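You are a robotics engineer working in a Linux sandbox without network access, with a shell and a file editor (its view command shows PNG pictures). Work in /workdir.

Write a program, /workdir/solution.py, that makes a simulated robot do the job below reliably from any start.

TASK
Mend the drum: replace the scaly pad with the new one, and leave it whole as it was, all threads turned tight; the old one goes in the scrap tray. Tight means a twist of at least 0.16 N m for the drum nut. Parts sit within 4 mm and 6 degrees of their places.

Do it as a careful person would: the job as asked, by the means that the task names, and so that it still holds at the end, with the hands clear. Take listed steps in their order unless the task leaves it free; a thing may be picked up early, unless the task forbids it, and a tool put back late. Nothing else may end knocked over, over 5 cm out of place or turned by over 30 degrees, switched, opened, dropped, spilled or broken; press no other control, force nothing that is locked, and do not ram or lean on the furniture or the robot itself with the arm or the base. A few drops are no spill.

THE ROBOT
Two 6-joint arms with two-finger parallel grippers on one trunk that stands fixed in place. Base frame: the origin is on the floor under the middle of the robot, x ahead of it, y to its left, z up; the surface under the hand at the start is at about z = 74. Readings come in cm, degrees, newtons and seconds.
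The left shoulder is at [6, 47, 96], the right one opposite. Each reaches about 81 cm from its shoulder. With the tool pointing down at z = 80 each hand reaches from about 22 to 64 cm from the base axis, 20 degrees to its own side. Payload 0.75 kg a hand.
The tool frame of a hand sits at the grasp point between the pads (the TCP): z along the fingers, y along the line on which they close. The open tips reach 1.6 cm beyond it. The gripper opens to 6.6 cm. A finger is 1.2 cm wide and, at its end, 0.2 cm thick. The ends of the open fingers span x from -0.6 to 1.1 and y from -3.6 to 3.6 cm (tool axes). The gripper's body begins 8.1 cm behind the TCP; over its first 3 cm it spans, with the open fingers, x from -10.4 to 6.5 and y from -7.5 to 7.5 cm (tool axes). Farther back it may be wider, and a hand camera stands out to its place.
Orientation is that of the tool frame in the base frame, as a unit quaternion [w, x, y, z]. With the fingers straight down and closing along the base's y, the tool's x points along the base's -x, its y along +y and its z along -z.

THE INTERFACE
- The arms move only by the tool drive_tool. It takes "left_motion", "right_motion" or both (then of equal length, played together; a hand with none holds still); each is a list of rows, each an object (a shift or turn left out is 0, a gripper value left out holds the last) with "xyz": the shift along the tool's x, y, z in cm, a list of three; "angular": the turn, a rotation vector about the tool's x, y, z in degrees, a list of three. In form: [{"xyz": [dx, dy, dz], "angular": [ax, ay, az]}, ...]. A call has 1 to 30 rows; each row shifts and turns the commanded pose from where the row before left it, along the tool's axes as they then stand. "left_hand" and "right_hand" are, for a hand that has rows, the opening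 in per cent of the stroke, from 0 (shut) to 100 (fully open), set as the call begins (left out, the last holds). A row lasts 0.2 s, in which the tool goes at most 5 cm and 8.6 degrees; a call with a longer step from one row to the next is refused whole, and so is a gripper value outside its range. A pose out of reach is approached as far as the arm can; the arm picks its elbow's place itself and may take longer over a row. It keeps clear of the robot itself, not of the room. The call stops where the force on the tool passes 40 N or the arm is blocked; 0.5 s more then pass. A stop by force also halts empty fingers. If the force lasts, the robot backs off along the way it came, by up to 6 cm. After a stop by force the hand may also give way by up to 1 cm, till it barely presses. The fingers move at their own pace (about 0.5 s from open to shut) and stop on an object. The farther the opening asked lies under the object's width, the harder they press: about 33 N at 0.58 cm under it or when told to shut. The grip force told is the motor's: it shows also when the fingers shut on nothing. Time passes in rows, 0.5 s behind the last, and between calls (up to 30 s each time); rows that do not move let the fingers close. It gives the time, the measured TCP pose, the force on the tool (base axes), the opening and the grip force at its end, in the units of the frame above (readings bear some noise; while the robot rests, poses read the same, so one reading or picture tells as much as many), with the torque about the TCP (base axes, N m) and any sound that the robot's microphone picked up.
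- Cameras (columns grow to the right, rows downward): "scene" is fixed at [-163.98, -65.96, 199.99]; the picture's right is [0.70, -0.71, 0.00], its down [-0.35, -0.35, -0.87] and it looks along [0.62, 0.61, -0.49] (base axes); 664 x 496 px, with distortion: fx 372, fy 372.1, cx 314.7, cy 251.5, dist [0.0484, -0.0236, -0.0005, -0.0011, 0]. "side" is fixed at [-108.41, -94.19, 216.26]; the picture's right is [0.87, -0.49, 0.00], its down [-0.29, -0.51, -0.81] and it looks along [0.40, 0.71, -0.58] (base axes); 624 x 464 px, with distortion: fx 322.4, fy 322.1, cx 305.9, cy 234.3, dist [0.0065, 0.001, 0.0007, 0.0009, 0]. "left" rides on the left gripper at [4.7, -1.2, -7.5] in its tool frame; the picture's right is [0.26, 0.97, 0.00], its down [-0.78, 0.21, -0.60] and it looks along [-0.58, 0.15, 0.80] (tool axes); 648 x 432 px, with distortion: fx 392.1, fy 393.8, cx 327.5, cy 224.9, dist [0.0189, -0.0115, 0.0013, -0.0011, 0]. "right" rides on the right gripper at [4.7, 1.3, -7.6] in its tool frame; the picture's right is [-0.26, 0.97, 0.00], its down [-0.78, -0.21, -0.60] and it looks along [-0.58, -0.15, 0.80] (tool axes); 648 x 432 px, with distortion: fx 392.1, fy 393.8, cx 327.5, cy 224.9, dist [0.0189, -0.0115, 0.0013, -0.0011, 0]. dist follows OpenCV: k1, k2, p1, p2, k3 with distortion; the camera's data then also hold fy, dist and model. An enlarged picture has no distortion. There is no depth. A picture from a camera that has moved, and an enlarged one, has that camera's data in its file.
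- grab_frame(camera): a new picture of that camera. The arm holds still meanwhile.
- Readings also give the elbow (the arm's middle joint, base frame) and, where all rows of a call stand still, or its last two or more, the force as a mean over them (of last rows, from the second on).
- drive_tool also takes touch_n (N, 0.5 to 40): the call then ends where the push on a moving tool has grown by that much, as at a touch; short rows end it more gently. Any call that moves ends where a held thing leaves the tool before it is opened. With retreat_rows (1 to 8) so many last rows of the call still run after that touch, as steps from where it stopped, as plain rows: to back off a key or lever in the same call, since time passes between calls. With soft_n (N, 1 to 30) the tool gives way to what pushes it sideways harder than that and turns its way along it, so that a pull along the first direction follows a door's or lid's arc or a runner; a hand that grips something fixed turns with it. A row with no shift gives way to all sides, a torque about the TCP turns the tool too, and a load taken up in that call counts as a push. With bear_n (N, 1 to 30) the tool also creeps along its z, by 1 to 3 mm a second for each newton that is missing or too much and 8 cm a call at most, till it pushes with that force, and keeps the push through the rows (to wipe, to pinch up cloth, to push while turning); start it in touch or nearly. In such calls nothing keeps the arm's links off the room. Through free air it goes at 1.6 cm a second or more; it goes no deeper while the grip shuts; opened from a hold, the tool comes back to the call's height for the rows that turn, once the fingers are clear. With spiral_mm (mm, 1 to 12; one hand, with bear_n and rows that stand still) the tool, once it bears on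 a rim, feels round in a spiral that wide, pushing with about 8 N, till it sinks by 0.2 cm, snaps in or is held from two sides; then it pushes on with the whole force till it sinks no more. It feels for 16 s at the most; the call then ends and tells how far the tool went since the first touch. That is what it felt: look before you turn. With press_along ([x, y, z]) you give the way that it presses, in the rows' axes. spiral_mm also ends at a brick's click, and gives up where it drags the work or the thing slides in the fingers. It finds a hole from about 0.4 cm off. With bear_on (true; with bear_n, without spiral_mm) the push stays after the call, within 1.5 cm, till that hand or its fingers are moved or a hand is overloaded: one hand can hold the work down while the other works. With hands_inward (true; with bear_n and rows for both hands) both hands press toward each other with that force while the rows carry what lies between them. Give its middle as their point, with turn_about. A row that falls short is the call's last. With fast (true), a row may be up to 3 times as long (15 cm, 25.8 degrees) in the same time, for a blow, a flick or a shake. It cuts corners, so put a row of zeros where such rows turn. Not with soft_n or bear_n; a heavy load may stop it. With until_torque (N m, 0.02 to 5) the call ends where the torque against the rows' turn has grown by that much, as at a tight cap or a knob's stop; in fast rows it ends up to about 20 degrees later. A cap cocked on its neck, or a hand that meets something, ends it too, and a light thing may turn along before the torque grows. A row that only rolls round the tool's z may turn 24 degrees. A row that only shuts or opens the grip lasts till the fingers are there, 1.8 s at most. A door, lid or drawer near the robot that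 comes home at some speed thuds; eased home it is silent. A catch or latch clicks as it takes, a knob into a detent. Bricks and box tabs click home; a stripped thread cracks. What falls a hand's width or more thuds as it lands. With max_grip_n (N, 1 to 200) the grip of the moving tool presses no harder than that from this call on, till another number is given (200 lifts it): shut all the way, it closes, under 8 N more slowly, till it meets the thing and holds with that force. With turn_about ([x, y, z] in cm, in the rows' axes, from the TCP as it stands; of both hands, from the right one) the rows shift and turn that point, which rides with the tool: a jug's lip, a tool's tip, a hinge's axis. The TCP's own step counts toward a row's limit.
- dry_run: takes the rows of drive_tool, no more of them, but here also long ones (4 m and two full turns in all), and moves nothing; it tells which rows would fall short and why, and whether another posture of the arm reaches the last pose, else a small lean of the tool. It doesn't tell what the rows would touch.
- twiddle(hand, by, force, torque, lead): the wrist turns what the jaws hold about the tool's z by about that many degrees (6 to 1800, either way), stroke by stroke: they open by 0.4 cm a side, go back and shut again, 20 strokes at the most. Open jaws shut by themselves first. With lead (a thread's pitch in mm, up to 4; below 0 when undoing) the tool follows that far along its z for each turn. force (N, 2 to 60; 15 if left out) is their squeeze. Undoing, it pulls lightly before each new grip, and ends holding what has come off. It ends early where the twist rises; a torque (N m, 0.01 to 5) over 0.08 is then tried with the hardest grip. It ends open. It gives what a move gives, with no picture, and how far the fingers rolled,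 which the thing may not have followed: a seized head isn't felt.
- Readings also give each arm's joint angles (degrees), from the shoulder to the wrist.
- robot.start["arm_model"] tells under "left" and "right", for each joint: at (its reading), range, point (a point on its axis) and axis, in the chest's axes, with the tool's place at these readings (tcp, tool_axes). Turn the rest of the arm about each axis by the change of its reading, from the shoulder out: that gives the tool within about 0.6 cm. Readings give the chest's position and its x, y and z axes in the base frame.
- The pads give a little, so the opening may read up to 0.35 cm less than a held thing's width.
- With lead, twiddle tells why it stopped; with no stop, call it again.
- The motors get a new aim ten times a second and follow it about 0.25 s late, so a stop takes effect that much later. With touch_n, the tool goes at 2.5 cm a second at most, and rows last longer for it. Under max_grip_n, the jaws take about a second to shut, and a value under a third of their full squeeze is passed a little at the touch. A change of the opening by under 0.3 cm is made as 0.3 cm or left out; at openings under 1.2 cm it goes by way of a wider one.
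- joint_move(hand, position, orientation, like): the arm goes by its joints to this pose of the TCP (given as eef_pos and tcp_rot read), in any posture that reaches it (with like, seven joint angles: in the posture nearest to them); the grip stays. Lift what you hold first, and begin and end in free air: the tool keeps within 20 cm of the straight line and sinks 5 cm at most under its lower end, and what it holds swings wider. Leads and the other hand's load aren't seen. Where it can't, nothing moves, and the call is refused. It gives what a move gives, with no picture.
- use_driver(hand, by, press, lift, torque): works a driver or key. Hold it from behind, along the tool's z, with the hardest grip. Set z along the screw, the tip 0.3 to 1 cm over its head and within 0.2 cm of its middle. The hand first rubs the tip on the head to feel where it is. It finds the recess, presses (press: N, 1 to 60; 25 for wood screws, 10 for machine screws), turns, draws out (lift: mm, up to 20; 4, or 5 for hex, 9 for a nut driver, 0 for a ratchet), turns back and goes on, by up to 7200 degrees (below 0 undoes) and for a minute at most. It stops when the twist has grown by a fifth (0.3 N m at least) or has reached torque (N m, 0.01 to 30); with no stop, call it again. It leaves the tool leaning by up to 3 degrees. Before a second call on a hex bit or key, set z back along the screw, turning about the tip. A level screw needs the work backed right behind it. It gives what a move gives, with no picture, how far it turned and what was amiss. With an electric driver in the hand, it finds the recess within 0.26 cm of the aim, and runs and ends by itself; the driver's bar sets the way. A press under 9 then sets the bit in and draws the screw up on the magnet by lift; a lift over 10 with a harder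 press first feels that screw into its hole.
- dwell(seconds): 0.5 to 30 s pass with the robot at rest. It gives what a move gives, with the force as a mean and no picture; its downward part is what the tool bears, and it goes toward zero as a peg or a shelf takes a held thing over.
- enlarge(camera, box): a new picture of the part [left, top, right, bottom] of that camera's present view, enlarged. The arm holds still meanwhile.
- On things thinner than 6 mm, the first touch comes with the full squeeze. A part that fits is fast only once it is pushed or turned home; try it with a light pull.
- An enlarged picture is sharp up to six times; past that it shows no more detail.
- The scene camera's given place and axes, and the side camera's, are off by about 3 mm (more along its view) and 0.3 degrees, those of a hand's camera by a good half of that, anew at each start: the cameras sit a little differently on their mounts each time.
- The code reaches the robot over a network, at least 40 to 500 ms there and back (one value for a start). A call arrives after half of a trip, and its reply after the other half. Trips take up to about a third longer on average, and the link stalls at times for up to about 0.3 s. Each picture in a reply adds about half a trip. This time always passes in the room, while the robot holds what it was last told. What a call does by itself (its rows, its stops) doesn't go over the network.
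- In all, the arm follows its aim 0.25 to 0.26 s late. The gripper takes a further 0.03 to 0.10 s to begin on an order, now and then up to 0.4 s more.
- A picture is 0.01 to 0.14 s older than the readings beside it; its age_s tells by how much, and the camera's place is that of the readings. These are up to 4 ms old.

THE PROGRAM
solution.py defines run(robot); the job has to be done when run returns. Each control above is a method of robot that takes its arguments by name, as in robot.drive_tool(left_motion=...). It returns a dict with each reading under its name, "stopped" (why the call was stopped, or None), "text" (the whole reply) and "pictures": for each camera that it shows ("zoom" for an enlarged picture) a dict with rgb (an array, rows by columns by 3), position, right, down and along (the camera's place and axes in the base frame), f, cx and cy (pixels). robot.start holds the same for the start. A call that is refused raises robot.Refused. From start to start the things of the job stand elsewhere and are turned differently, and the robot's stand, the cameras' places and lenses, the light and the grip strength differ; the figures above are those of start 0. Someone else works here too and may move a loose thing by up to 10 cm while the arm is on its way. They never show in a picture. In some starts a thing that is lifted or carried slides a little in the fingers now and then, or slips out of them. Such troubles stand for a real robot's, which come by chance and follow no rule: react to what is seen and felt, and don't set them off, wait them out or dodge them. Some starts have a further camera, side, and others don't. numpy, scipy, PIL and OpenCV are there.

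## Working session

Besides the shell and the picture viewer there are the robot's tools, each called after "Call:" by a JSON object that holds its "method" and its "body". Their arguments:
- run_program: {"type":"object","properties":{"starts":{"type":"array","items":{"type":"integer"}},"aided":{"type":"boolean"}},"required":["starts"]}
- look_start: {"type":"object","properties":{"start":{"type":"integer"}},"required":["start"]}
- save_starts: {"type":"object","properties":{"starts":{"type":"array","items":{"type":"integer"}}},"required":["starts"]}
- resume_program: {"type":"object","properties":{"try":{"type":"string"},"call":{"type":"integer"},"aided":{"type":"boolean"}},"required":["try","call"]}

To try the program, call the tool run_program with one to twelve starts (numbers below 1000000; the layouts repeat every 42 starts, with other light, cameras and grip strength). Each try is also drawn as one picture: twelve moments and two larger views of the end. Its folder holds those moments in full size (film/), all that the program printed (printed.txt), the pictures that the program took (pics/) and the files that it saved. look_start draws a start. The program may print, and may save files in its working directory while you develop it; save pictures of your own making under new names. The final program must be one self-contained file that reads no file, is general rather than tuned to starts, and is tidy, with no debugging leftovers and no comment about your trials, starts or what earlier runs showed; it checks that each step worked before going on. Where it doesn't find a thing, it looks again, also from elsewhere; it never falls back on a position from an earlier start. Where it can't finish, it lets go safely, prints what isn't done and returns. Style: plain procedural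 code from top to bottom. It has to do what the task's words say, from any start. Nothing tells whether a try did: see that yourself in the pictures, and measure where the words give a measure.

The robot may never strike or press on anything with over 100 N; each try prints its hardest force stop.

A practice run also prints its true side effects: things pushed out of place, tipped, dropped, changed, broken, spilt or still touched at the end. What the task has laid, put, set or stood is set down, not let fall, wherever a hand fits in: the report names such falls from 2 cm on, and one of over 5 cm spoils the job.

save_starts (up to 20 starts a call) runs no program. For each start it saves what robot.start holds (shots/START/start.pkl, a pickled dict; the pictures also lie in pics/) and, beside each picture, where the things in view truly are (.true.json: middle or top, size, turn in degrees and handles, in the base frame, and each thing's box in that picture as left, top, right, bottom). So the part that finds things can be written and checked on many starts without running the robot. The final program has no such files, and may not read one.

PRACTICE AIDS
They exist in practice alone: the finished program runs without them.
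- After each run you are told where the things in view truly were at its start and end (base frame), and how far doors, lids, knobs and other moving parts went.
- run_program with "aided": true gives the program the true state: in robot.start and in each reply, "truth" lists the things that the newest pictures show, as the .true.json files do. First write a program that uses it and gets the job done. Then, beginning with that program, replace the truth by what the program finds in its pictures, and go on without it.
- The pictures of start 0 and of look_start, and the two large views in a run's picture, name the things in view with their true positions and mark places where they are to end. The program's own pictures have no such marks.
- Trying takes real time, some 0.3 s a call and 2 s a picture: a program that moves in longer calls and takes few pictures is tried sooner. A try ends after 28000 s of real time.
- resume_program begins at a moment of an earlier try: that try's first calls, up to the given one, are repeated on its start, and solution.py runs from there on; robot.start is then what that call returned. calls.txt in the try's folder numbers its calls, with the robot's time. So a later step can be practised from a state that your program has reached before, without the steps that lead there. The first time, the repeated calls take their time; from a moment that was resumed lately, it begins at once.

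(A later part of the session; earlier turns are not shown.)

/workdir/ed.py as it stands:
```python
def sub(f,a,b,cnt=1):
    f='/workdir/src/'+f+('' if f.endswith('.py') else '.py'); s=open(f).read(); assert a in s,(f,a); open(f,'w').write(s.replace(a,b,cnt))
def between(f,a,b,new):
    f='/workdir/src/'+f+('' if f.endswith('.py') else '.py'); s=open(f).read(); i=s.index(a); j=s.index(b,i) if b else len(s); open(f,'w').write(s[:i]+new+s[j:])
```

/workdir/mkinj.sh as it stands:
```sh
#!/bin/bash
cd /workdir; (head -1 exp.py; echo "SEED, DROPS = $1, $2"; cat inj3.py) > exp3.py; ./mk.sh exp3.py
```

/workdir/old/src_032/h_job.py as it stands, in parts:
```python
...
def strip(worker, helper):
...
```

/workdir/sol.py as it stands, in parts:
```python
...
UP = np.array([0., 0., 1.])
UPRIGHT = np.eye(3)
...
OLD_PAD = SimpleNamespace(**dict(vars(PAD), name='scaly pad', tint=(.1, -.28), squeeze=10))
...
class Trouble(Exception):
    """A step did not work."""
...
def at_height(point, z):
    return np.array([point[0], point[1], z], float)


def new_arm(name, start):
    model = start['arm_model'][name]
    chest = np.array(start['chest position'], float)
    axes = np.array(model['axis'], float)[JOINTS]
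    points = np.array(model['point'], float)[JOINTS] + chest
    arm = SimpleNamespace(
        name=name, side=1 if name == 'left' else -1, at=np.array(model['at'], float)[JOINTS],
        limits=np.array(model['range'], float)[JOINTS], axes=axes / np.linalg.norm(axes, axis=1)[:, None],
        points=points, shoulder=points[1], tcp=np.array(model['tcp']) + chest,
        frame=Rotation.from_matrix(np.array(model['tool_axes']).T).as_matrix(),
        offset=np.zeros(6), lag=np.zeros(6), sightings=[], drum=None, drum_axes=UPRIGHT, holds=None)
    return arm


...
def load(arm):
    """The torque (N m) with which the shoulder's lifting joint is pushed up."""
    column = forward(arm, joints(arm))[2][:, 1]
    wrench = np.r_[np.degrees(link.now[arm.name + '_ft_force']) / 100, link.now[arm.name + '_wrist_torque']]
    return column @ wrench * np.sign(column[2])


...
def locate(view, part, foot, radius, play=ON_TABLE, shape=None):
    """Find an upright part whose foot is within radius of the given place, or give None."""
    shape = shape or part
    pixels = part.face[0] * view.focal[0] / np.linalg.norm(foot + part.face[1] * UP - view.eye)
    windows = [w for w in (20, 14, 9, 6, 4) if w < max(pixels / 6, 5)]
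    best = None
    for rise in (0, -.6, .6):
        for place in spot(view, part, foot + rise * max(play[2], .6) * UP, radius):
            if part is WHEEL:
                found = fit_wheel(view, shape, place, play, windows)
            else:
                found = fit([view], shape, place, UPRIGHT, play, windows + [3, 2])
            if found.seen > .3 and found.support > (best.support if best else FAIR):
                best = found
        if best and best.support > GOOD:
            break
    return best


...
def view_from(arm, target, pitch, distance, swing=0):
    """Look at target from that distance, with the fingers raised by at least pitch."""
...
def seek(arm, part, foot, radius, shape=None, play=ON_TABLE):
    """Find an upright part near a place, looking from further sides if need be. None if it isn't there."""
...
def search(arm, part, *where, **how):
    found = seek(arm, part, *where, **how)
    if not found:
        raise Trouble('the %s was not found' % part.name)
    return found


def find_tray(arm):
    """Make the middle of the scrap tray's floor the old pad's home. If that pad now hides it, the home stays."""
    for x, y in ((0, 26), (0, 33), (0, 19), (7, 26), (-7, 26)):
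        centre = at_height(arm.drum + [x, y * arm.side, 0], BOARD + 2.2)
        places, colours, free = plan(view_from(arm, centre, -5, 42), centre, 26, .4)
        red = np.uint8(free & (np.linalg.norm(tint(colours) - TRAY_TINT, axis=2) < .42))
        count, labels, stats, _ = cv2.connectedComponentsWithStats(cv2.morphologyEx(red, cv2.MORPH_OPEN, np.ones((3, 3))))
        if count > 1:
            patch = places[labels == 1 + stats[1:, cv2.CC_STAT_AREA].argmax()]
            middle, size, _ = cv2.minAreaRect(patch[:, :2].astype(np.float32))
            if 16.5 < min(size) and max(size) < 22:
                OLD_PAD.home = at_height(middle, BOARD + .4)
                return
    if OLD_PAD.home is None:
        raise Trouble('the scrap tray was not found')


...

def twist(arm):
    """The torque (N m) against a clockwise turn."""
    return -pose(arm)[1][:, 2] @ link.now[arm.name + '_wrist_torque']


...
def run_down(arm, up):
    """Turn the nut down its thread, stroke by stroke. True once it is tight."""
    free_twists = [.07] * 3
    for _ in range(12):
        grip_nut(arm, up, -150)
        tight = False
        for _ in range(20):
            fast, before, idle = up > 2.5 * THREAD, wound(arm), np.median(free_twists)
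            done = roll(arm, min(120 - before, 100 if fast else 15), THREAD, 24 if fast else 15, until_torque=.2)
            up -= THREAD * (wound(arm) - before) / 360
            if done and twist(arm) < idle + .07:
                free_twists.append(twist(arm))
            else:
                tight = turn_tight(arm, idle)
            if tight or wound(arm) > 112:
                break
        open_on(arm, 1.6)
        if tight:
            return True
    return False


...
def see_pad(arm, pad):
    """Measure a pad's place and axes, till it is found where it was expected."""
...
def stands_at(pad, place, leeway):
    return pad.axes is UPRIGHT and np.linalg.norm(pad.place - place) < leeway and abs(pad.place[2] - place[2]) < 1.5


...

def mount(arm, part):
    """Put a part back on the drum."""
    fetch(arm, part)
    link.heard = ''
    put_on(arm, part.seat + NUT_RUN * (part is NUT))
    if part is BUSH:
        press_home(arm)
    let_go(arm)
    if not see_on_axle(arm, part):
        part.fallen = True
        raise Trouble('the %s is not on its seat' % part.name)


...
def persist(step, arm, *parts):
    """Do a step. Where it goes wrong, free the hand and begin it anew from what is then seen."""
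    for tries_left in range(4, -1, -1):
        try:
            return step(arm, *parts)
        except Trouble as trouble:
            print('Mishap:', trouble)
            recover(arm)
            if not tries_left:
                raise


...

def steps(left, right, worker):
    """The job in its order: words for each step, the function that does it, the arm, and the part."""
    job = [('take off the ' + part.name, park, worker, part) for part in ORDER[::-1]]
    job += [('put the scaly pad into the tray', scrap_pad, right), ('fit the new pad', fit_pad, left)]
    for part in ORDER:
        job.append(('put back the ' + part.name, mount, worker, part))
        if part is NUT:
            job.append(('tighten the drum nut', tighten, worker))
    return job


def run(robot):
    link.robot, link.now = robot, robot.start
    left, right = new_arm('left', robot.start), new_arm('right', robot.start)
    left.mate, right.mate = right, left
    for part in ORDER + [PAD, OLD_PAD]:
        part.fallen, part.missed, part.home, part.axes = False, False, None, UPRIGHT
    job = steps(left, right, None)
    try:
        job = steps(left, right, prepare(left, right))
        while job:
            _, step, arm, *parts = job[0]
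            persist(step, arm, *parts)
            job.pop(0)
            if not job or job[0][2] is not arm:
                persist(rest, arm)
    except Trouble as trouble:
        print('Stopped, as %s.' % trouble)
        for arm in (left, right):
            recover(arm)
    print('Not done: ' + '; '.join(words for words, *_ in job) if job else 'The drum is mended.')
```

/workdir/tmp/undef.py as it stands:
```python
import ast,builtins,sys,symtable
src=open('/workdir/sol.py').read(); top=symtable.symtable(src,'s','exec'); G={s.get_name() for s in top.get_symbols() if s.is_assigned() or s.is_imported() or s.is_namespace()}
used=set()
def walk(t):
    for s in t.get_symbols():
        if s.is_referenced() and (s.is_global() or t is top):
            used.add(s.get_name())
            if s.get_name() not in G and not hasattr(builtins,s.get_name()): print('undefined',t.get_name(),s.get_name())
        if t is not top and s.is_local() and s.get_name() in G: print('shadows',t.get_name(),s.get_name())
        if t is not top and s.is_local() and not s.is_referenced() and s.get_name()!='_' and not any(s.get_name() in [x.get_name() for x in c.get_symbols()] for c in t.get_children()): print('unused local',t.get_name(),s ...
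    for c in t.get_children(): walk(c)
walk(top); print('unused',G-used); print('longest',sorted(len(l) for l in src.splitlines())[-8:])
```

```bash
cd /workdir && cat src/i_pads.py
```

```text
# ---------------------------------------------------------------- finding the pads

def stencil(view, pad):
    """The view with nothing left in it but what has the pad's colour and, for the scaly pad, its mottling."""
    alike = np.linalg.norm(tint(cv2.medianBlur(np.uint8(view.image), 9).astype(np.float32)) - pad.tint, axis=2) < .21
    if pad is OLD_PAD:
        shade = np.log(view.image.mean(2) + 4)
        flecks = cv2.GaussianBlur(shade, (0, 0), 1.5) - cv2.GaussianBlur(shade, (0, 0), 3)
        alike &= cv2.blur(np.float32(np.abs(flecks) > .0055), (13, 13)) > .42
    solid = cv2.morphologyEx(cv2.medianBlur(np.uint8(255 * alike), 11), cv2.MORPH_CLOSE, np.ones((9, 9)))
    solid = cv2.morphologyEx(solid, cv2.MORPH_OPEN, cv2.getStructuringElement(cv2.MORPH_ELLIPSE, (19, 19)))
    return SimpleNamespace(**dict(vars(view), image=np.dstack([cv2.GaussianBlur(np.float32(solid), (0, 0), 2)] * 3), grain=4))


def overlap(mask, found):
    """The share of a fitted pad's outside that lies on the stencil, less the share of a band round it that does."""
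    ends = np.vstack([circle(0, 0, PAD.face[0], z, 32)[0] for z in (0, 12)])
    inside, hollow = np.zeros((2,) + mask.covered.shape, np.uint8)
    for image, points in ((inside, ends), (hollow, circle(0, 0, PAD.bore, 12, 32)[0])):
        pixels = np.clip(project(mask, found.p + points @ found.rot.T), -5000, 5000)
        cv2.fillConvexPoly(image, cv2.convexHull(pixels.astype(np.int32)), 1)
    on, free = mask.image[..., 0] / 255, mask.covered == 0
    wall, band = free & (inside > hollow), free & (cv2.dilate(inside, np.ones((31, 31))) > inside)
    return (on * wall).sum() / max(wall.sum(), 1) - (on * band).sum() / max(band.sum(), 1)


def guess_poses(view, mask):
    """Feet and axes of pads, at all slants, that are drawn onto the largest patch of the stencil."""
    filled = cv2.GaussianBlur(mask.image[..., 0] * (view.covered == 0), (0, 0), 40)
    ray = view.axes @ np.r_[(cv2.minMaxLoc(filled)[3] - view.centre) / view.focal, 1]
    slants = [(BOARD + 7, yaw, tilt) for tilt, step in ((0, 360), (25, 60), (55, 40), (85, 30)) for yaw in range(0, 360, step)]
    slants += [(CAGE_TOP + 4, yaw, tilt) for _, yaw, tilt in slants[:7]]
    hull, poses = SimpleNamespace(solids=PAD.solids, rings=[]), []
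    for z, yaw, tilt in slants:
        rot = turn(tilt * heading(yaw))
        middle = view.eye + ray * (z - view.eye[2]) / ray[2]
        rough = fit([mask], hull, middle - 6 * rot[:, 2], rot, (4, 4, .1, .3, .3, .3), (50, 36, 24))
        rough = fit([mask], hull, rough.p, rough.rot, (4, 4, 2, 5, 5, 5), (20, 14, 8))
        poses.append((rough.p, rough.rot))
    return poses


def fit_slanted(view, mask, foot, rot):
    """Fit a pad with its top toward the camera. Ends that are seen edge-on match any line, and don't count."""
    if rot[:, 2] @ (view.eye - foot - 6 * rot[:, 2]) < 0:
        foot, rot = foot + 12 * rot[:, 2], rot @ turn([180, 0, 0])
    found = fit([view], PAD, foot, rot, COCKED, (12, 9, 6, 4, 3, 2, 2))
    ray = view.eye - found.p - 12 * found.rot[:, 2]
    found.overlap = overlap(mask, found) * (abs(found.rot[:, 2] @ ray) > .08 * np.linalg.norm(ray))
    found.merit = found.support + found.overlap
    return found


def locate_pad(view, pad):
    """Find a pad where it is expected, else at whatever place and slant. None if it isn't seen."""
    mask = stencil(view, pad)
    fits = [fit([view], pad, pad.place + shift, pad.axes, ON_DRUM, (12, 9, 6, 4, 3, 2)) for shift in ROUND_ABOUT[:12]]
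    best = best_of(fits)
    if best.support > GOOD and best.seen > .8 and overlap(mask, best) > .3:
        return best
    if np.count_nonzero(mask.image[..., 0] > 128) < 3000:
        return None
    fits = [fit_slanted(view, mask, *start) for start in [(best.p, best.rot)] + guess_poses(view, mask)]
    for shift, tip in np.random.default_rng(0).normal(size=(90, 2, 3)):
        fits.sort(key=lambda found: -found.merit)
        near = fits[int(tip[2] ** 2)]
        rot = turn(7 * tip) @ near.rot
        fits.append(fit_slanted(view, mask, near.p + 12 * (near.rot - rot)[:, 2] + .8 * shift, rot))
    best = best_of(fits)
    return best if best.support > .62 and best.overlap > .5 and best.seen > .6 else None


def find_pad(arm, pad):
    """Search ever farther round the place where a pad was last, from changing sides."""
    middle = pad.place + 6 * pad.axes[:, 2]
    for number, shift in enumerate(ROUND_ABOUT[[0, 0, 0, 3, 4, 1, 2, 8, 9, 10, 11, 12, 13]]):
        gaze = at_height(middle + 10 * shift, min(middle[2] + 6 * pad.axes[2, 2], CAGE_TOP + 3))
        if in_reach(arm, gaze, 5):
            found = locate_pad(view_from(arm, gaze, 0, 36, (0, 40, -40)[number % 3]), pad)
            if found:
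                return found
    raise Trouble('the %s was not found' % pad.name)


def see_pad(arm, pad):
    """Measure a pad's place and axes, till it is found where it was expected."""
    for _ in range(5):
        found = find_pad(arm, pad)
        axes = found.rot
        if axes[2, 2] < 0:
            found.p, axes = found.p + 12 * axes[:, 2], axes @ turn([180, 0, 0])
        axes = UPRIGHT if axes[2, 2] > .997 else axes
        moved = np.linalg.norm(found.p + 6 * axes[:, 2] - pad.place - 6 * pad.axes[:, 2])
        same_slant = abs(axes[:, 2] @ pad.axes[:, 2]) > .98
        pad.place, pad.axes, pad.missed = found.p, axes, pad.missed and moved < 1
        if moved < 2 and same_slant:
            return
    raise Trouble('the %s could not be measured' % pad.name)


# ---------------------------------------------------------------- moving the pads

def wall_grip(yaw, pitch, side):
    """From an upright pad's foot to the tool that pinches its wall on one side, and the tool's axes."""
    rot = pointing(yaw, pitch)
    wall = 5.15 * heading(yaw + 90 * side)
    return at_height(wall - rot @ [.05, 0, .6], 10.45 + heading(abs(pitch)) @ [1.6, .9, 0]), rot


def usual_grip(arm):
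    """The grip with which a pad gets on and off the cage, given as other_grip() gives one."""
    yaw = bearing(arm, arm.drum)
    for _ in range(3):
        yaw = bearing(arm, arm.drum + 5.15 * heading(yaw + 90 * arm.side))
    for pitch in range(30, 61, 3):
        offset, rot = wall_grip(yaw, pitch, arm.side)
        if stretch(arm, at_height(arm.drum, PAD_CARRY) + offset, rot) < 58.3:
            break
    return (offset, rot), rot, (offset, rot)


def other_grip(arm, pad):
    """A grip for a pad that is askew or astray, the tool's axes once the pad is upright, and the same grip
    turned for standing it at its home. The pad's place and axes are then those with the gripped end as its top."""
    ends = [(pad.place, pad.axes), (pad.place + 12 * pad.axes[:, 2], pad.axes @ turn([180, 0, 0]))]
    ways = [(foot, axes, yaw, pitch, side) for foot, axes in ends if axes[2, 2] > -.35
            for yaw in range(0, 360, 20) for pitch in (30, 45, 58, 0, -25, -42) for side in (1, -1)]
    ways.sort(key=lambda way: (way[1] @ pointing(*way[2:4]))[2, 2])
    for foot, axes, yaw, pitch, side in ways:
        offset, rot = wall_grip(yaw, pitch, side)
        p, take, top = foot + axes @ offset, axes @ rot, PAD_CARRY + offset[2]
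        before, after = p + 3 * axes[:, 2], at_height(p, top) if off_axle(arm, foot) < 6 else p + 7 * UP
        to_pad = [(before + 7 * UP, take), (before, take), (p, take), (after, take)]
        if take[2, 2] > -.4 or min(p[2] - 2, *(p + BODY @ take.T)[:, 2]) < BOARD + 4 or not can_go(arm, to_pad):
            continue
        for swing in (0, 45, -45, 90, -90):
            level, leave = wall_grip(bearing(arm, pad.home) + swing, pitch, side)
            for upright in (leave, pointing(bearing(arm, p), pitch)):
                route = to_pad + [(at_height(p, top), upright), (at_height(pad.home + level, top), leave), (pad.home + level, leave)]
                room = min(min(clearance(arm, pad, *step), finger_room(arm, pad, *step)) for step in route)
                if room > .8 and can_go(arm, route):
                    pad.place, pad.axes = foot, axes
                    return (offset, rot), upright, (level, leave)
    raise Trouble('the %s lies where it cannot be gripped' % pad.name)


def pinch_pad(arm, pad, usual):
    """Take a pad that has just been measured by its wall. False if it wasn't there to be taken."""
    (offset, rot), upright, level = usual_grip(arm) if usual else other_grip(arm, pad)
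    p, rot, axis = pad.place + pad.axes @ offset, pad.axes @ rot, pad.axes[:, 2]
    if usual:
        go_over(arm, p + 3 * axis, rot, opening=3.3)
    else:
        reach(arm, p + 3 * axis + 7 * UP, rot)
        reach(arm, p + 3 * axis, rot, opening=4.5)
    settle(arm, p + 2.6 * axis, rot, .2, .5, 3)
    if off_axle(arm, pad.place) > 6 and not pad.missed:
        pad.missed = fit([blurred(look(arm))], pad, pad.place, pad.axes, ON_TABLE, (6, 4, 3, 2)).support < .7
        if pad.missed:
            return False
    reach(arm, p + .3 * axis, rot, 1.)
    settle(arm, p, rot, .1, .15, 6)
    p, rot = pose(arm)
    width = grip(arm, 0, pad.squeeze if off_axle(arm, pad.place) < 6 else 9 if usual else 25)
    arm.holds = SimpleNamespace(part=pad, p=rot.T @ (pad.place - p), rot=rot.T @ pad.axes, least=.5, upright=upright, level=level)
    if not 1 < width < 2.3:
        leave_pad(arm)
    return arm.holds is not None


def leave_pad(arm):
    ease(arm)
    (p, rot), pad = pose(arm), arm.holds.part
    pad.place, pad.axes, arm.holds = held_foot(arm), rot @ arm.holds.rot, None
    grip(arm, 3.3)
    reach(arm, p + 4 * pad.axes[:, 2] - 1.5 * rot[:, 2], rot, 1.)
    reach(arm, at_height(p + 4 * pad.axes[:, 2] - 4 * rot[:, 2], max(p[2] + 8, PIN_TOP + 4)), rot)


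def raise_pad(arm):
    """Lift the held pad straight up, off the cage if it is on it, then set it upright, higher than the axle."""
    (p, rot), foot = pose(arm), held_foot(arm)
    top, clear = at_height(p, PAD_CARRY + arm.holds.level[0][2]), p + 7 * UP
    if off_axle(arm, foot) < 6:
        sag = PAD.face[0] * np.linalg.norm((rot @ arm.holds.rot)[:2, 2])
        if not slide(arm, at_height(p, min(p[2] + max(3, CAGE_TOP + .7 + sag - foot[2]), top[2])), rot):
            leave_pad(arm)
            raise Trouble('a pad is stuck on the cage')
        clear = top
    reach(arm, clear, rot, 1.)
    reach(arm, top, arm.holds.upright, 1.5)


def stand_pad(arm):
    """Carry the raised pad to its home and stand it there."""
    pad, (offset, rot) = arm.holds.part, arm.holds.level
    reach(arm, at_height(pad.home, PAD_CARRY) + offset, rot, 2.)
    reach(arm, pad.home + offset + 4.5 * UP, rot, 2.)
    settle(arm, pad.home + offset + 1.2 * UP, rot, .3, .4, 4)
    pad.fallen = dive(arm, 2.5)
    leave_pad(arm)


def slip_on(arm):
    """Carry the raised pad to the cage and let it down to its seat. The firm grip that keeps it from swinging
    also squashes its bore, so that grip is relaxed once the cage's rim steadies the pad."""
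    offset, rot = arm.holds.level
    reach(arm, on_axle(arm, PAD_CARRY) + offset, rot, 2.)
    reach(arm, on_axle(arm, CAGE_TOP + 1.7) + offset, rot, 1.5)
    settle(arm, on_axle(arm, CAGE_TOP + .7) + offset, rot, .1, .3, 8)
    dive(arm, 2.)
    ease(arm)
    grip(arm, 1.6, 3)
    if slide(arm, on_axle(arm, PAD.seat + .4) + offset, rot):
        dive(arm, 1.5, 1.5 * TOUCH)
    if held_foot(arm)[2] > PAD.seat + 2:
        raise Trouble('the new pad catches on the cage')
    PAD.fallen = False
    leave_pad(arm)


def stands_at(pad, place, leeway):
    return pad.axes is UPRIGHT and np.linalg.norm(pad.place - place) < leeway and abs(pad.place[2] - place[2]) < 1.5


def scrap_pad(arm):
    """Stand the old pad in the scrap tray."""
    for _ in range(6):
        see_pad(arm, OLD_PAD)
        if OLD_PAD.home is not None and stands_at(OLD_PAD, OLD_PAD.home, 4.5) and not OLD_PAD.fallen:
            return
        find_tray(arm)
        usual = stands_at(OLD_PAD, on_axle(arm, PAD.seat), 2) or stands_at(OLD_PAD, OLD_PAD.home, 6)
        if pinch_pad(arm, OLD_PAD, usual):
            raise_pad(arm)
            stand_pad(arm)
    raise Trouble('the scaly pad does not get into the tray')


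def fit_pad(arm):
    """Put the new pad on the cage. If it is found askew or astray, stand it down first for a fresh grip."""
    for _ in range(8):
        see_pad(arm, PAD)
        if stands_at(PAD, on_axle(arm, PAD.seat), .9) and not PAD.fallen:
            return
        ready = stands_at(PAD, PAD.home, 12) and off_axle(arm, PAD.place) > 12.5
        if pinch_pad(arm, PAD, ready or stands_at(PAD, on_axle(arm, PAD.seat), 2)):
            raise_pad(arm)
            if ready:
                slip_on(arm)
            else:
                stand_pad(arm)
    raise Trouble('the new pad does not go onto the cage')
```

```bash
cd /workdir && cp -r src old/src_058 && cat ed.py mk.sh && grep -n "seek(\|search(" src/*.py && awk 'length>125 {print FILENAME": "FNR": "length}' src/*.py; grep -n "TRACE_ENTER" *.py *.sh | head; grep -n "drum_axes" *.py tmp/*.py | grep -v "^sol" | cut -c1-140
```

```text
def sub(f,a,b,cnt=1):
    f='/workdir/src/'+f+('' if f.endswith('.py') else '.py'); s=open(f).read(); assert a in s,(f,a); open(f,'w').write(s.replace(a,b,cnt))
def between(f,a,b,new):
    f='/workdir/src/'+f+('' if f.endswith('.py') else '.py'); s=open(f).read(); i=s.index(a); j=s.index(b,i) if b else len(s); open(f,'w').write(s[:i]+new+s[j:])
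#!/bin/bash
cd /workdir; cat src/[a-y]_*.py > sol.py; cat sol.py ${1:-exp.py} dev_tail.py > solution.py; python3 -m pyflakes sol.py 2>/dev/null; python3 -c "import ast;ast.parse(open('solution.py').read())"
src/e_survey.py:51:def seek(arm, part, foot, radius, shape=None, play=ON_TABLE):
src/e_survey.py:61:def search(arm, part, *where, **how):
src/e_survey.py:62:    found = seek(arm, part, *where, **how)
src/g_fallen.py:99:        return search(arm, part, at_height(part.place, TABLE), 13)
src/j_job.py:93:        PAD.place = PAD.home = search(arm, PAD, at_height(arm.drum + [0, 25, 0], BOARD), 22).p
src/e_survey.py: 30: 128
src/g_fallen.py: 53: 127
src/g_fallen.py: 149: 128
src/i_pads.py: 14: 126
src/i_pads.py: 33: 127
src/i_pads.py: 141: 133
src/i_pads.py: 167: 130
dev_tail.py:57:for n in TRACE_ENTER:
exp.py:1:TRACE_ENTER = ['calibrate', 'choose_places', 'seek', 'find_tray', 'nut_rise', 'see_on_axle', 'pinch', 'lift_off', 'set_down', 'pick_up', 'thread_on', 'put_on', 'hold_down', 'pull_bush', 'unscrew', 'tighten', 'press_home', 'pinch_pad', 'scrap_pad', 'fit_pad', 'hover', 'turn_tight', 'let_go', 'slide', 'park', 'mount', 'free_hand', 'hunt', 'examine', 'rescue', 'see_pad', 'raise_pad', 'stand_pad', 'slip_on']
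exp1.py:1:TRACE_ENTER = ['calibrate', 'choose_places', 'seek', 'find_tray', 'nut_rise', 'see_on_axle', 'pinch', 'lift_off', 'set_down', 'pick_up', 'thread_on', 'put_on', 'hold_down', 'pull_bush', 'unscrew', 'tighten', 'press_home', 'pinch_pad', 'scrap_pad', 'fit_pad', 'hover', 'turn_tight', 'let_go', 'slide', 'park', 'mount', 'free_hand', 'hunt', 'examine', 'rescue', 'see_pad', 'raise_pad', 'stand_pad', 'slip_on', 'other_grip']
exp2.py:1:TRACE_ENTER = ['calibrate', 'choose_places', 'seek', 'find_tray', 'nut_rise', 'see_on_axle', 'pinch', 'lift_off', 'set_down', 'pick_up', 'thread_on', 'put_on', 'hold_down', 'pull_bush', 'unscrew', 'tighten', 'press_home', 'pinch_pad', 'scrap_pad', 'fit_pad', 'hover', 'turn_tight', 'let_go', 'slide', 'park', 'mount', 'free_hand', 'hunt', 'examine', 'rescue', 'see_pad', 'raise_pad', 'stand_pad', 'slip_on']
exp3.py:1:TRACE_ENTER = ['calibrate', 'choose_places', 'seek', 'find_tray', 'nut_rise', 'see_on_axle', 'pinch', 'lift_off', 'set_down', 'pick_up', 'thread_on', 'put_on', 'hold_down', 'pull_bush', 'unscrew', 'tighten', 'press_home', 'pinch_pad', 'scrap_pad', 'fit_pad', 'hover', 'turn_tight', 'let_go', 'slide', 'park', 'mount', 'free_hand', 'hunt', 'examine', 'rescue', 'see_pad', 'raise_pad', 'stand_pad', 'slip_on']
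exp_tools.py:1:TRACE_ENTER = ['calibrate', 'choose_places', 'seek', 'find_tray', 'nut_rise', 'see_on_axle', 'pinch', 'lift_off', 'set_down', 'pick_up', 'thread_on', 'put_on', 'hold_down', 'pull_bush', 'unscrew', 'tighten', 'press_home', 'pinch_pad', 'scrap_pad', 'fit_pad', 'hover', 'turn_tight', 'let_go', 'slide', 'park', 'mount', 'free_hand', 'hunt', 'examine', 'rescue', 'see_pad', 'raise_pad', 'stand_pad', 'slip_on', 'other_grip']
solution.py:1874:TRACE_ENTER = ['calibrate', 'choose_places', 'seek', 'find_tray', 'nut_rise', 'see_on_axle', 'pinch', 'lift_off', 'set_down', 'pick_up', 'thread_on', 'put_on', 'hold_down', 'pull_bush', 'unscrew', 'tighten', 'press_home', 'pinch_pad', 'scrap_pad', 'fit_pad', 'hover', 'turn_tight', 'let_go', 'slide', 'park', 'mount', 'free_hand', 'hunt', 'examine', 'rescue', 'see_pad', 'raise_pad', 'stand_pad', 'slip_on']
solution.py:1931:for n in TRACE_ENTER:
dev_tail.py:15:            d['arms'] = {a.name: dict(offset=a.offset, eye=getattr(a, 'eye', None), drum=a.drum, drum_axes=a.drum_axes, holds
```

```bash
cd /workdir && cat > tmp/tray.py <<'E'
import sys,pickle,glob,numpy as np,os
from multiprocessing import Pool
def one(d):
    try: f=open(d+'/log.pkl','rb')
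    except: return None
    T={}
    while True:
        try: n,name,k,r=pickle.load(f)
        except Exception: break
        for t in r.get('truth') or []:
            T.setdefault(t['name'],[]).append((n,np.array(t.get('centre',t.get('top',[0,0,0])),float)))
    out=[]
    for nm,L in T.items():
        if any(w in nm for w in ('pad','wheel','collar','nut','bush')): continue
        dd=max(np.linalg.norm(p-L[0][1]) for n,p in L)
        if dd>.5: out.append('%s %.1f'%(nm,dd))
    return d,out,sorted(T)
ds=[d for d in sorted(glob.glob('runs/0*')) if int(d[5:8])>=32]
with Pool(4) as p: R=[r for r in p.map(one,ds) if r]
print(len(R)); print(set(n for r in R for n in r[2]))
for d,o,_ in R:
    if o: print(d,o)
E
python3 tmp/tray.py
```

```text
173
{'drum cage', 'scaly pad', 'thrust collar', 'lid screw', 'axle bush', 'cover nut', 'drum kit board', 'scrap', 'red electrode cap', 'new pad', 'blue electrode cap', 'drum leaflet', 'end wheel', 'drum nut', 'control kit board', 'plate electrode', 'scrap tray'}
runs/032_start13 ['drum cage 0.6']
runs/034_start10 ['drum cage 0.7']
runs/034_start11 ['drum cage 60.6']
runs/034_start13 ['drum cage 0.5']
runs/034_start7 ['drum cage 0.6']
runs/034_start8 ['drum cage 0.5']
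runs/035_start10 ['drum cage 0.7']
runs/035_start11 ['drum cage 0.7']
runs/035_start18 ['drum cage 0.6']
runs/035_start19 ['drum cage 0.7']
runs/035_start21 ['drum cage 1.0', 'plate electrode 8.0']
runs/035_start8 ['drum cage 0.6']
runs/036_start11 ['drum leaflet 1.2']
runs/036_start21 ['plate electrode 8.0']
runs/036_start26 ['drum cage 0.7']
runs/036_start28 ['drum cage 0.6']
runs/038_start9 ['drum cage 0.7']
runs/039_start38 ['drum cage 0.5', 'lid screw 5.0']
runs/041_start33 ['drum leaflet 6.9']
runs/041_start34 ['drum cage 0.6']
runs/042_start34 ['drum cage 0.5']
runs/042_start35 ['drum cage 1.4']
runs/042_start37 ['drum cage 0.5']
runs/042_start38 ['lid screw 5.0']
runs/044_start38 ['drum cage 1.3', 'lid screw 5.0']
runs/045_start26 ['drum cage 0.8']
runs/045_start33 ['drum cage 1.0']
runs/045_start38 ['lid screw 5.0']
runs/046_start26 ['drum cage 0.6']
runs/046_start43 ['drum cage 0.5']
runs/046_start44 ['lid screw 5.0']
runs/046_start49 ['drum cage 0.8']
runs/047_start51 ['scrap 1.4', 'scrap tray 1.4']
runs/047_start53 ['drum cage 0.7']
runs/047_start54 ['scrap 0.5', 'drum cage 0.8', 'scrap tray 0.5', 'drum kit board 0.5']
runs/049_start55 ['drum cage 0.6']
runs/049_start59 ['drum cage 10.2']
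runs/049_start61 ['drum cage 0.7']
runs/049_start62 ['drum cage 0.9']
runs/049_start65 ['drum cage 0.6']
runs/051_start59 ['drum cage 0.9']
runs/052_start59 ['drum cage 0.5']
runs/053_start59 ['drum cage 0.5']
runs/054_start33 ['drum cage 0.6']
runs/054_start68 ['drum cage 0.7']
runs/054_start69 ['drum cage 0.6']
runs/054_start70 ['drum cage 0.5']
runs/054_start72 ['drum cage 0.6']
runs/055_start78 ['drum cage 1.0']
runs/055_start80 ['lid screw 5.0']
runs/055_start81 ['drum cage 0.8']
runs/056_start1 ['scrap 40.4', 'scrap tray 40.4', 'drum leaflet 3.5']
runs/056_start2 ['scrap 9.4', 'scrap tray 9.3', 'drum leaflet 3.2']
runs/056_start5 ['scrap 32.4', 'scrap tray 32.1']
runs/056_start6 ['scrap 3.2', 'scrap tray 3.2']
runs/058_start1 ['drum cage 0.9', 'drum leaflet 4.3']
runs/058_start5 ['drum cage 0.5']
runs/058_start8 ['scrap 1.0', 'drum cage 1.5', 'scrap tray 1.0', 'drum kit board 1.1']
```

```bash
cd /workdir && cat > tmp/e1.py <<'E'
from ed import *
import re,glob
sub('b_arm',"    arm = SimpleNamespace(\n        name=name","    return SimpleNamespace(\n        name=name") if 'def new_arm' in open('src/b_arm.py').read() else sub('a_head',"    arm = SimpleNamespace(\n        name=name","    return SimpleNamespace(\n        name=name")
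f='b_arm' if 'def new_arm' in open('src/b_arm.py').read() else 'a_head'
sub(f,"drum=None, drum_axes=UPRIGHT, holds=None)\n    return arm\n","drum=None, holds=None)\n")
between('e_survey','def seek(','def find_tray','''def search(arm, part, foot, radius):
    """Find the foot of an upright part near a place, looking from further sides if need be."""
    for x, y in ((0, 0), (0, 1), (0, -1), (1, 0), (-1, 0), (1, 1), (1, -1)):
        target = foot + part.face[1] * UP + .6 * radius * np.array([x, y, 0])
        found = locate(view_from(arm, target, 0, 20 + 2.6 * part.face[0]), part, foot, radius)
        if found and found.seen > .55:
            return found
    raise Trouble('the %s was not found' % part.name)


''')
sub('e_survey','Find the foot of an upright part','Find an upright part')
s=open('src/h_fasten.py').read().replace('def twist(arm)','def torque(arm)').replace('twist(arm)','torque(arm)').replace('free_twists','free_torques'); open('src/h_fasten.py','w').write(s)
s=open('src/j_job.py').read().replace('def mount(','def put_back(').replace(', mount, worker',', put_back, worker').replace('def steps(','def job_list(').replace('= steps(','= job_list(').replace('range(4, -1, -1)','range(7, -1, -1)'); open('src/j_job.py','w').write(s)
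sub('i_pads','''                route = to_pad + [(at_height(p, top), upright), (at_height(pad.home + level, top), leave), (pad.home + level, leave)]
''','''                route = to_pad + [(at_height(p, top), upright), (at_height(pad.home + level, top), leave),
                                  (pad.home + level, leave)]
''')
sub('i_pads','''rot=rot.T @ pad.axes, least=.5, upright=upright, level=level)''','''rot=rot.T @ pad.axes, least=.5,
                                upright=upright, level=level)''')
sub('i_pads','''        see_pad(arm, OLD_PAD)
        if OLD_PAD.home is not None and stands_at(OLD_PAD, OLD_PAD.home, 4.5) and not OLD_PAD.fallen:
            return
        find_tray(arm)
''','''        see_pad(arm, OLD_PAD)
        find_tray(arm)
        if stands_at(OLD_PAD, OLD_PAD.home, 4.5) and not OLD_PAD.fallen:
            return
''')
for f in sorted(glob.glob('src/[b-y]_*.py')):
    s=open(f).read(); open(f,'w').write('\n\n'+s.strip('\n')+'\n')
s=open('src/a_head.py').read(); open('src/a_head.py','w').write(s.strip('\n')+'\n')
s=open('dev_tail.py').read().replace('drum_axes=a.drum_axes, ','').replace('twist(arm)','torque(arm)'); open('dev_tail.py','w').write(s)
for f in glob.glob('exp*.py')+['mkinj.sh','mkinj2.sh']+glob.glob('inj*.py'):
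    s=open(f).read(); t=s.replace("'mount'","'put_back'").replace("'seek'","'search'")
    if t!=s: open(f,'w').write(t); print(f)
E
PYTHONPATH=. python3 tmp/e1.py; ./mk.sh; python3 tmp/undef.py | grep undefined; grep -n "mount\b" mkinj*.sh exp*.py ev.py| cut -c1-150; cat mkinj2.sh; grep -B3 -A2 "^# -----" sol.py | cat -A | cut -c1-60 | head -50
```

```text
exp3.py
exp_tools.py
exp1.py
exp.py
exp2.py
#!/bin/bash
cd /workdir; (head -1 exp.py; echo "SEED, COUNT, CHOICE = $1, $2, '$3'.split()"; cat inj2.py) > exp2.py; ./mk.sh exp2.py
    """A part is out of sight, or lies where it can't be gri
$
$
# ----------------------------------------------------------
$
def turn(vector):$
--$
    return np.linalg.norm(p - 20 * rot[:, 2] - arm.shoulder)
$
$
# ----------------------------------------------------------
$
def drive(arm, rows, opening=None, **options):$
--$
    go_over(arm, at_height(arm.shoulder + 32 * heading(yaw),
$
$
# ----------------------------------------------------------
$
def camera_axes(picture):$
--$
    raise Trouble('the fingers of the %s hand are not seen' 
$
$
# ----------------------------------------------------------
$
def circle(x, y, radius, z, count):$
--$
    return shape$
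$
$
# ----------------------------------------------------------
$
def note_sighting(arm, view, wheel):$
--$
        raise Trouble('the %s arm could not be calibrated' %
$
$
# ----------------------------------------------------------
$
def bare_table(views, centre):$
--$
        raise Trouble('the scrap tray was not found')$
$
$
# ----------------------------------------------------------
$
def on_axle(arm, z):$
--$
    raise Trouble('the %s does not come to rest on its seat'
```

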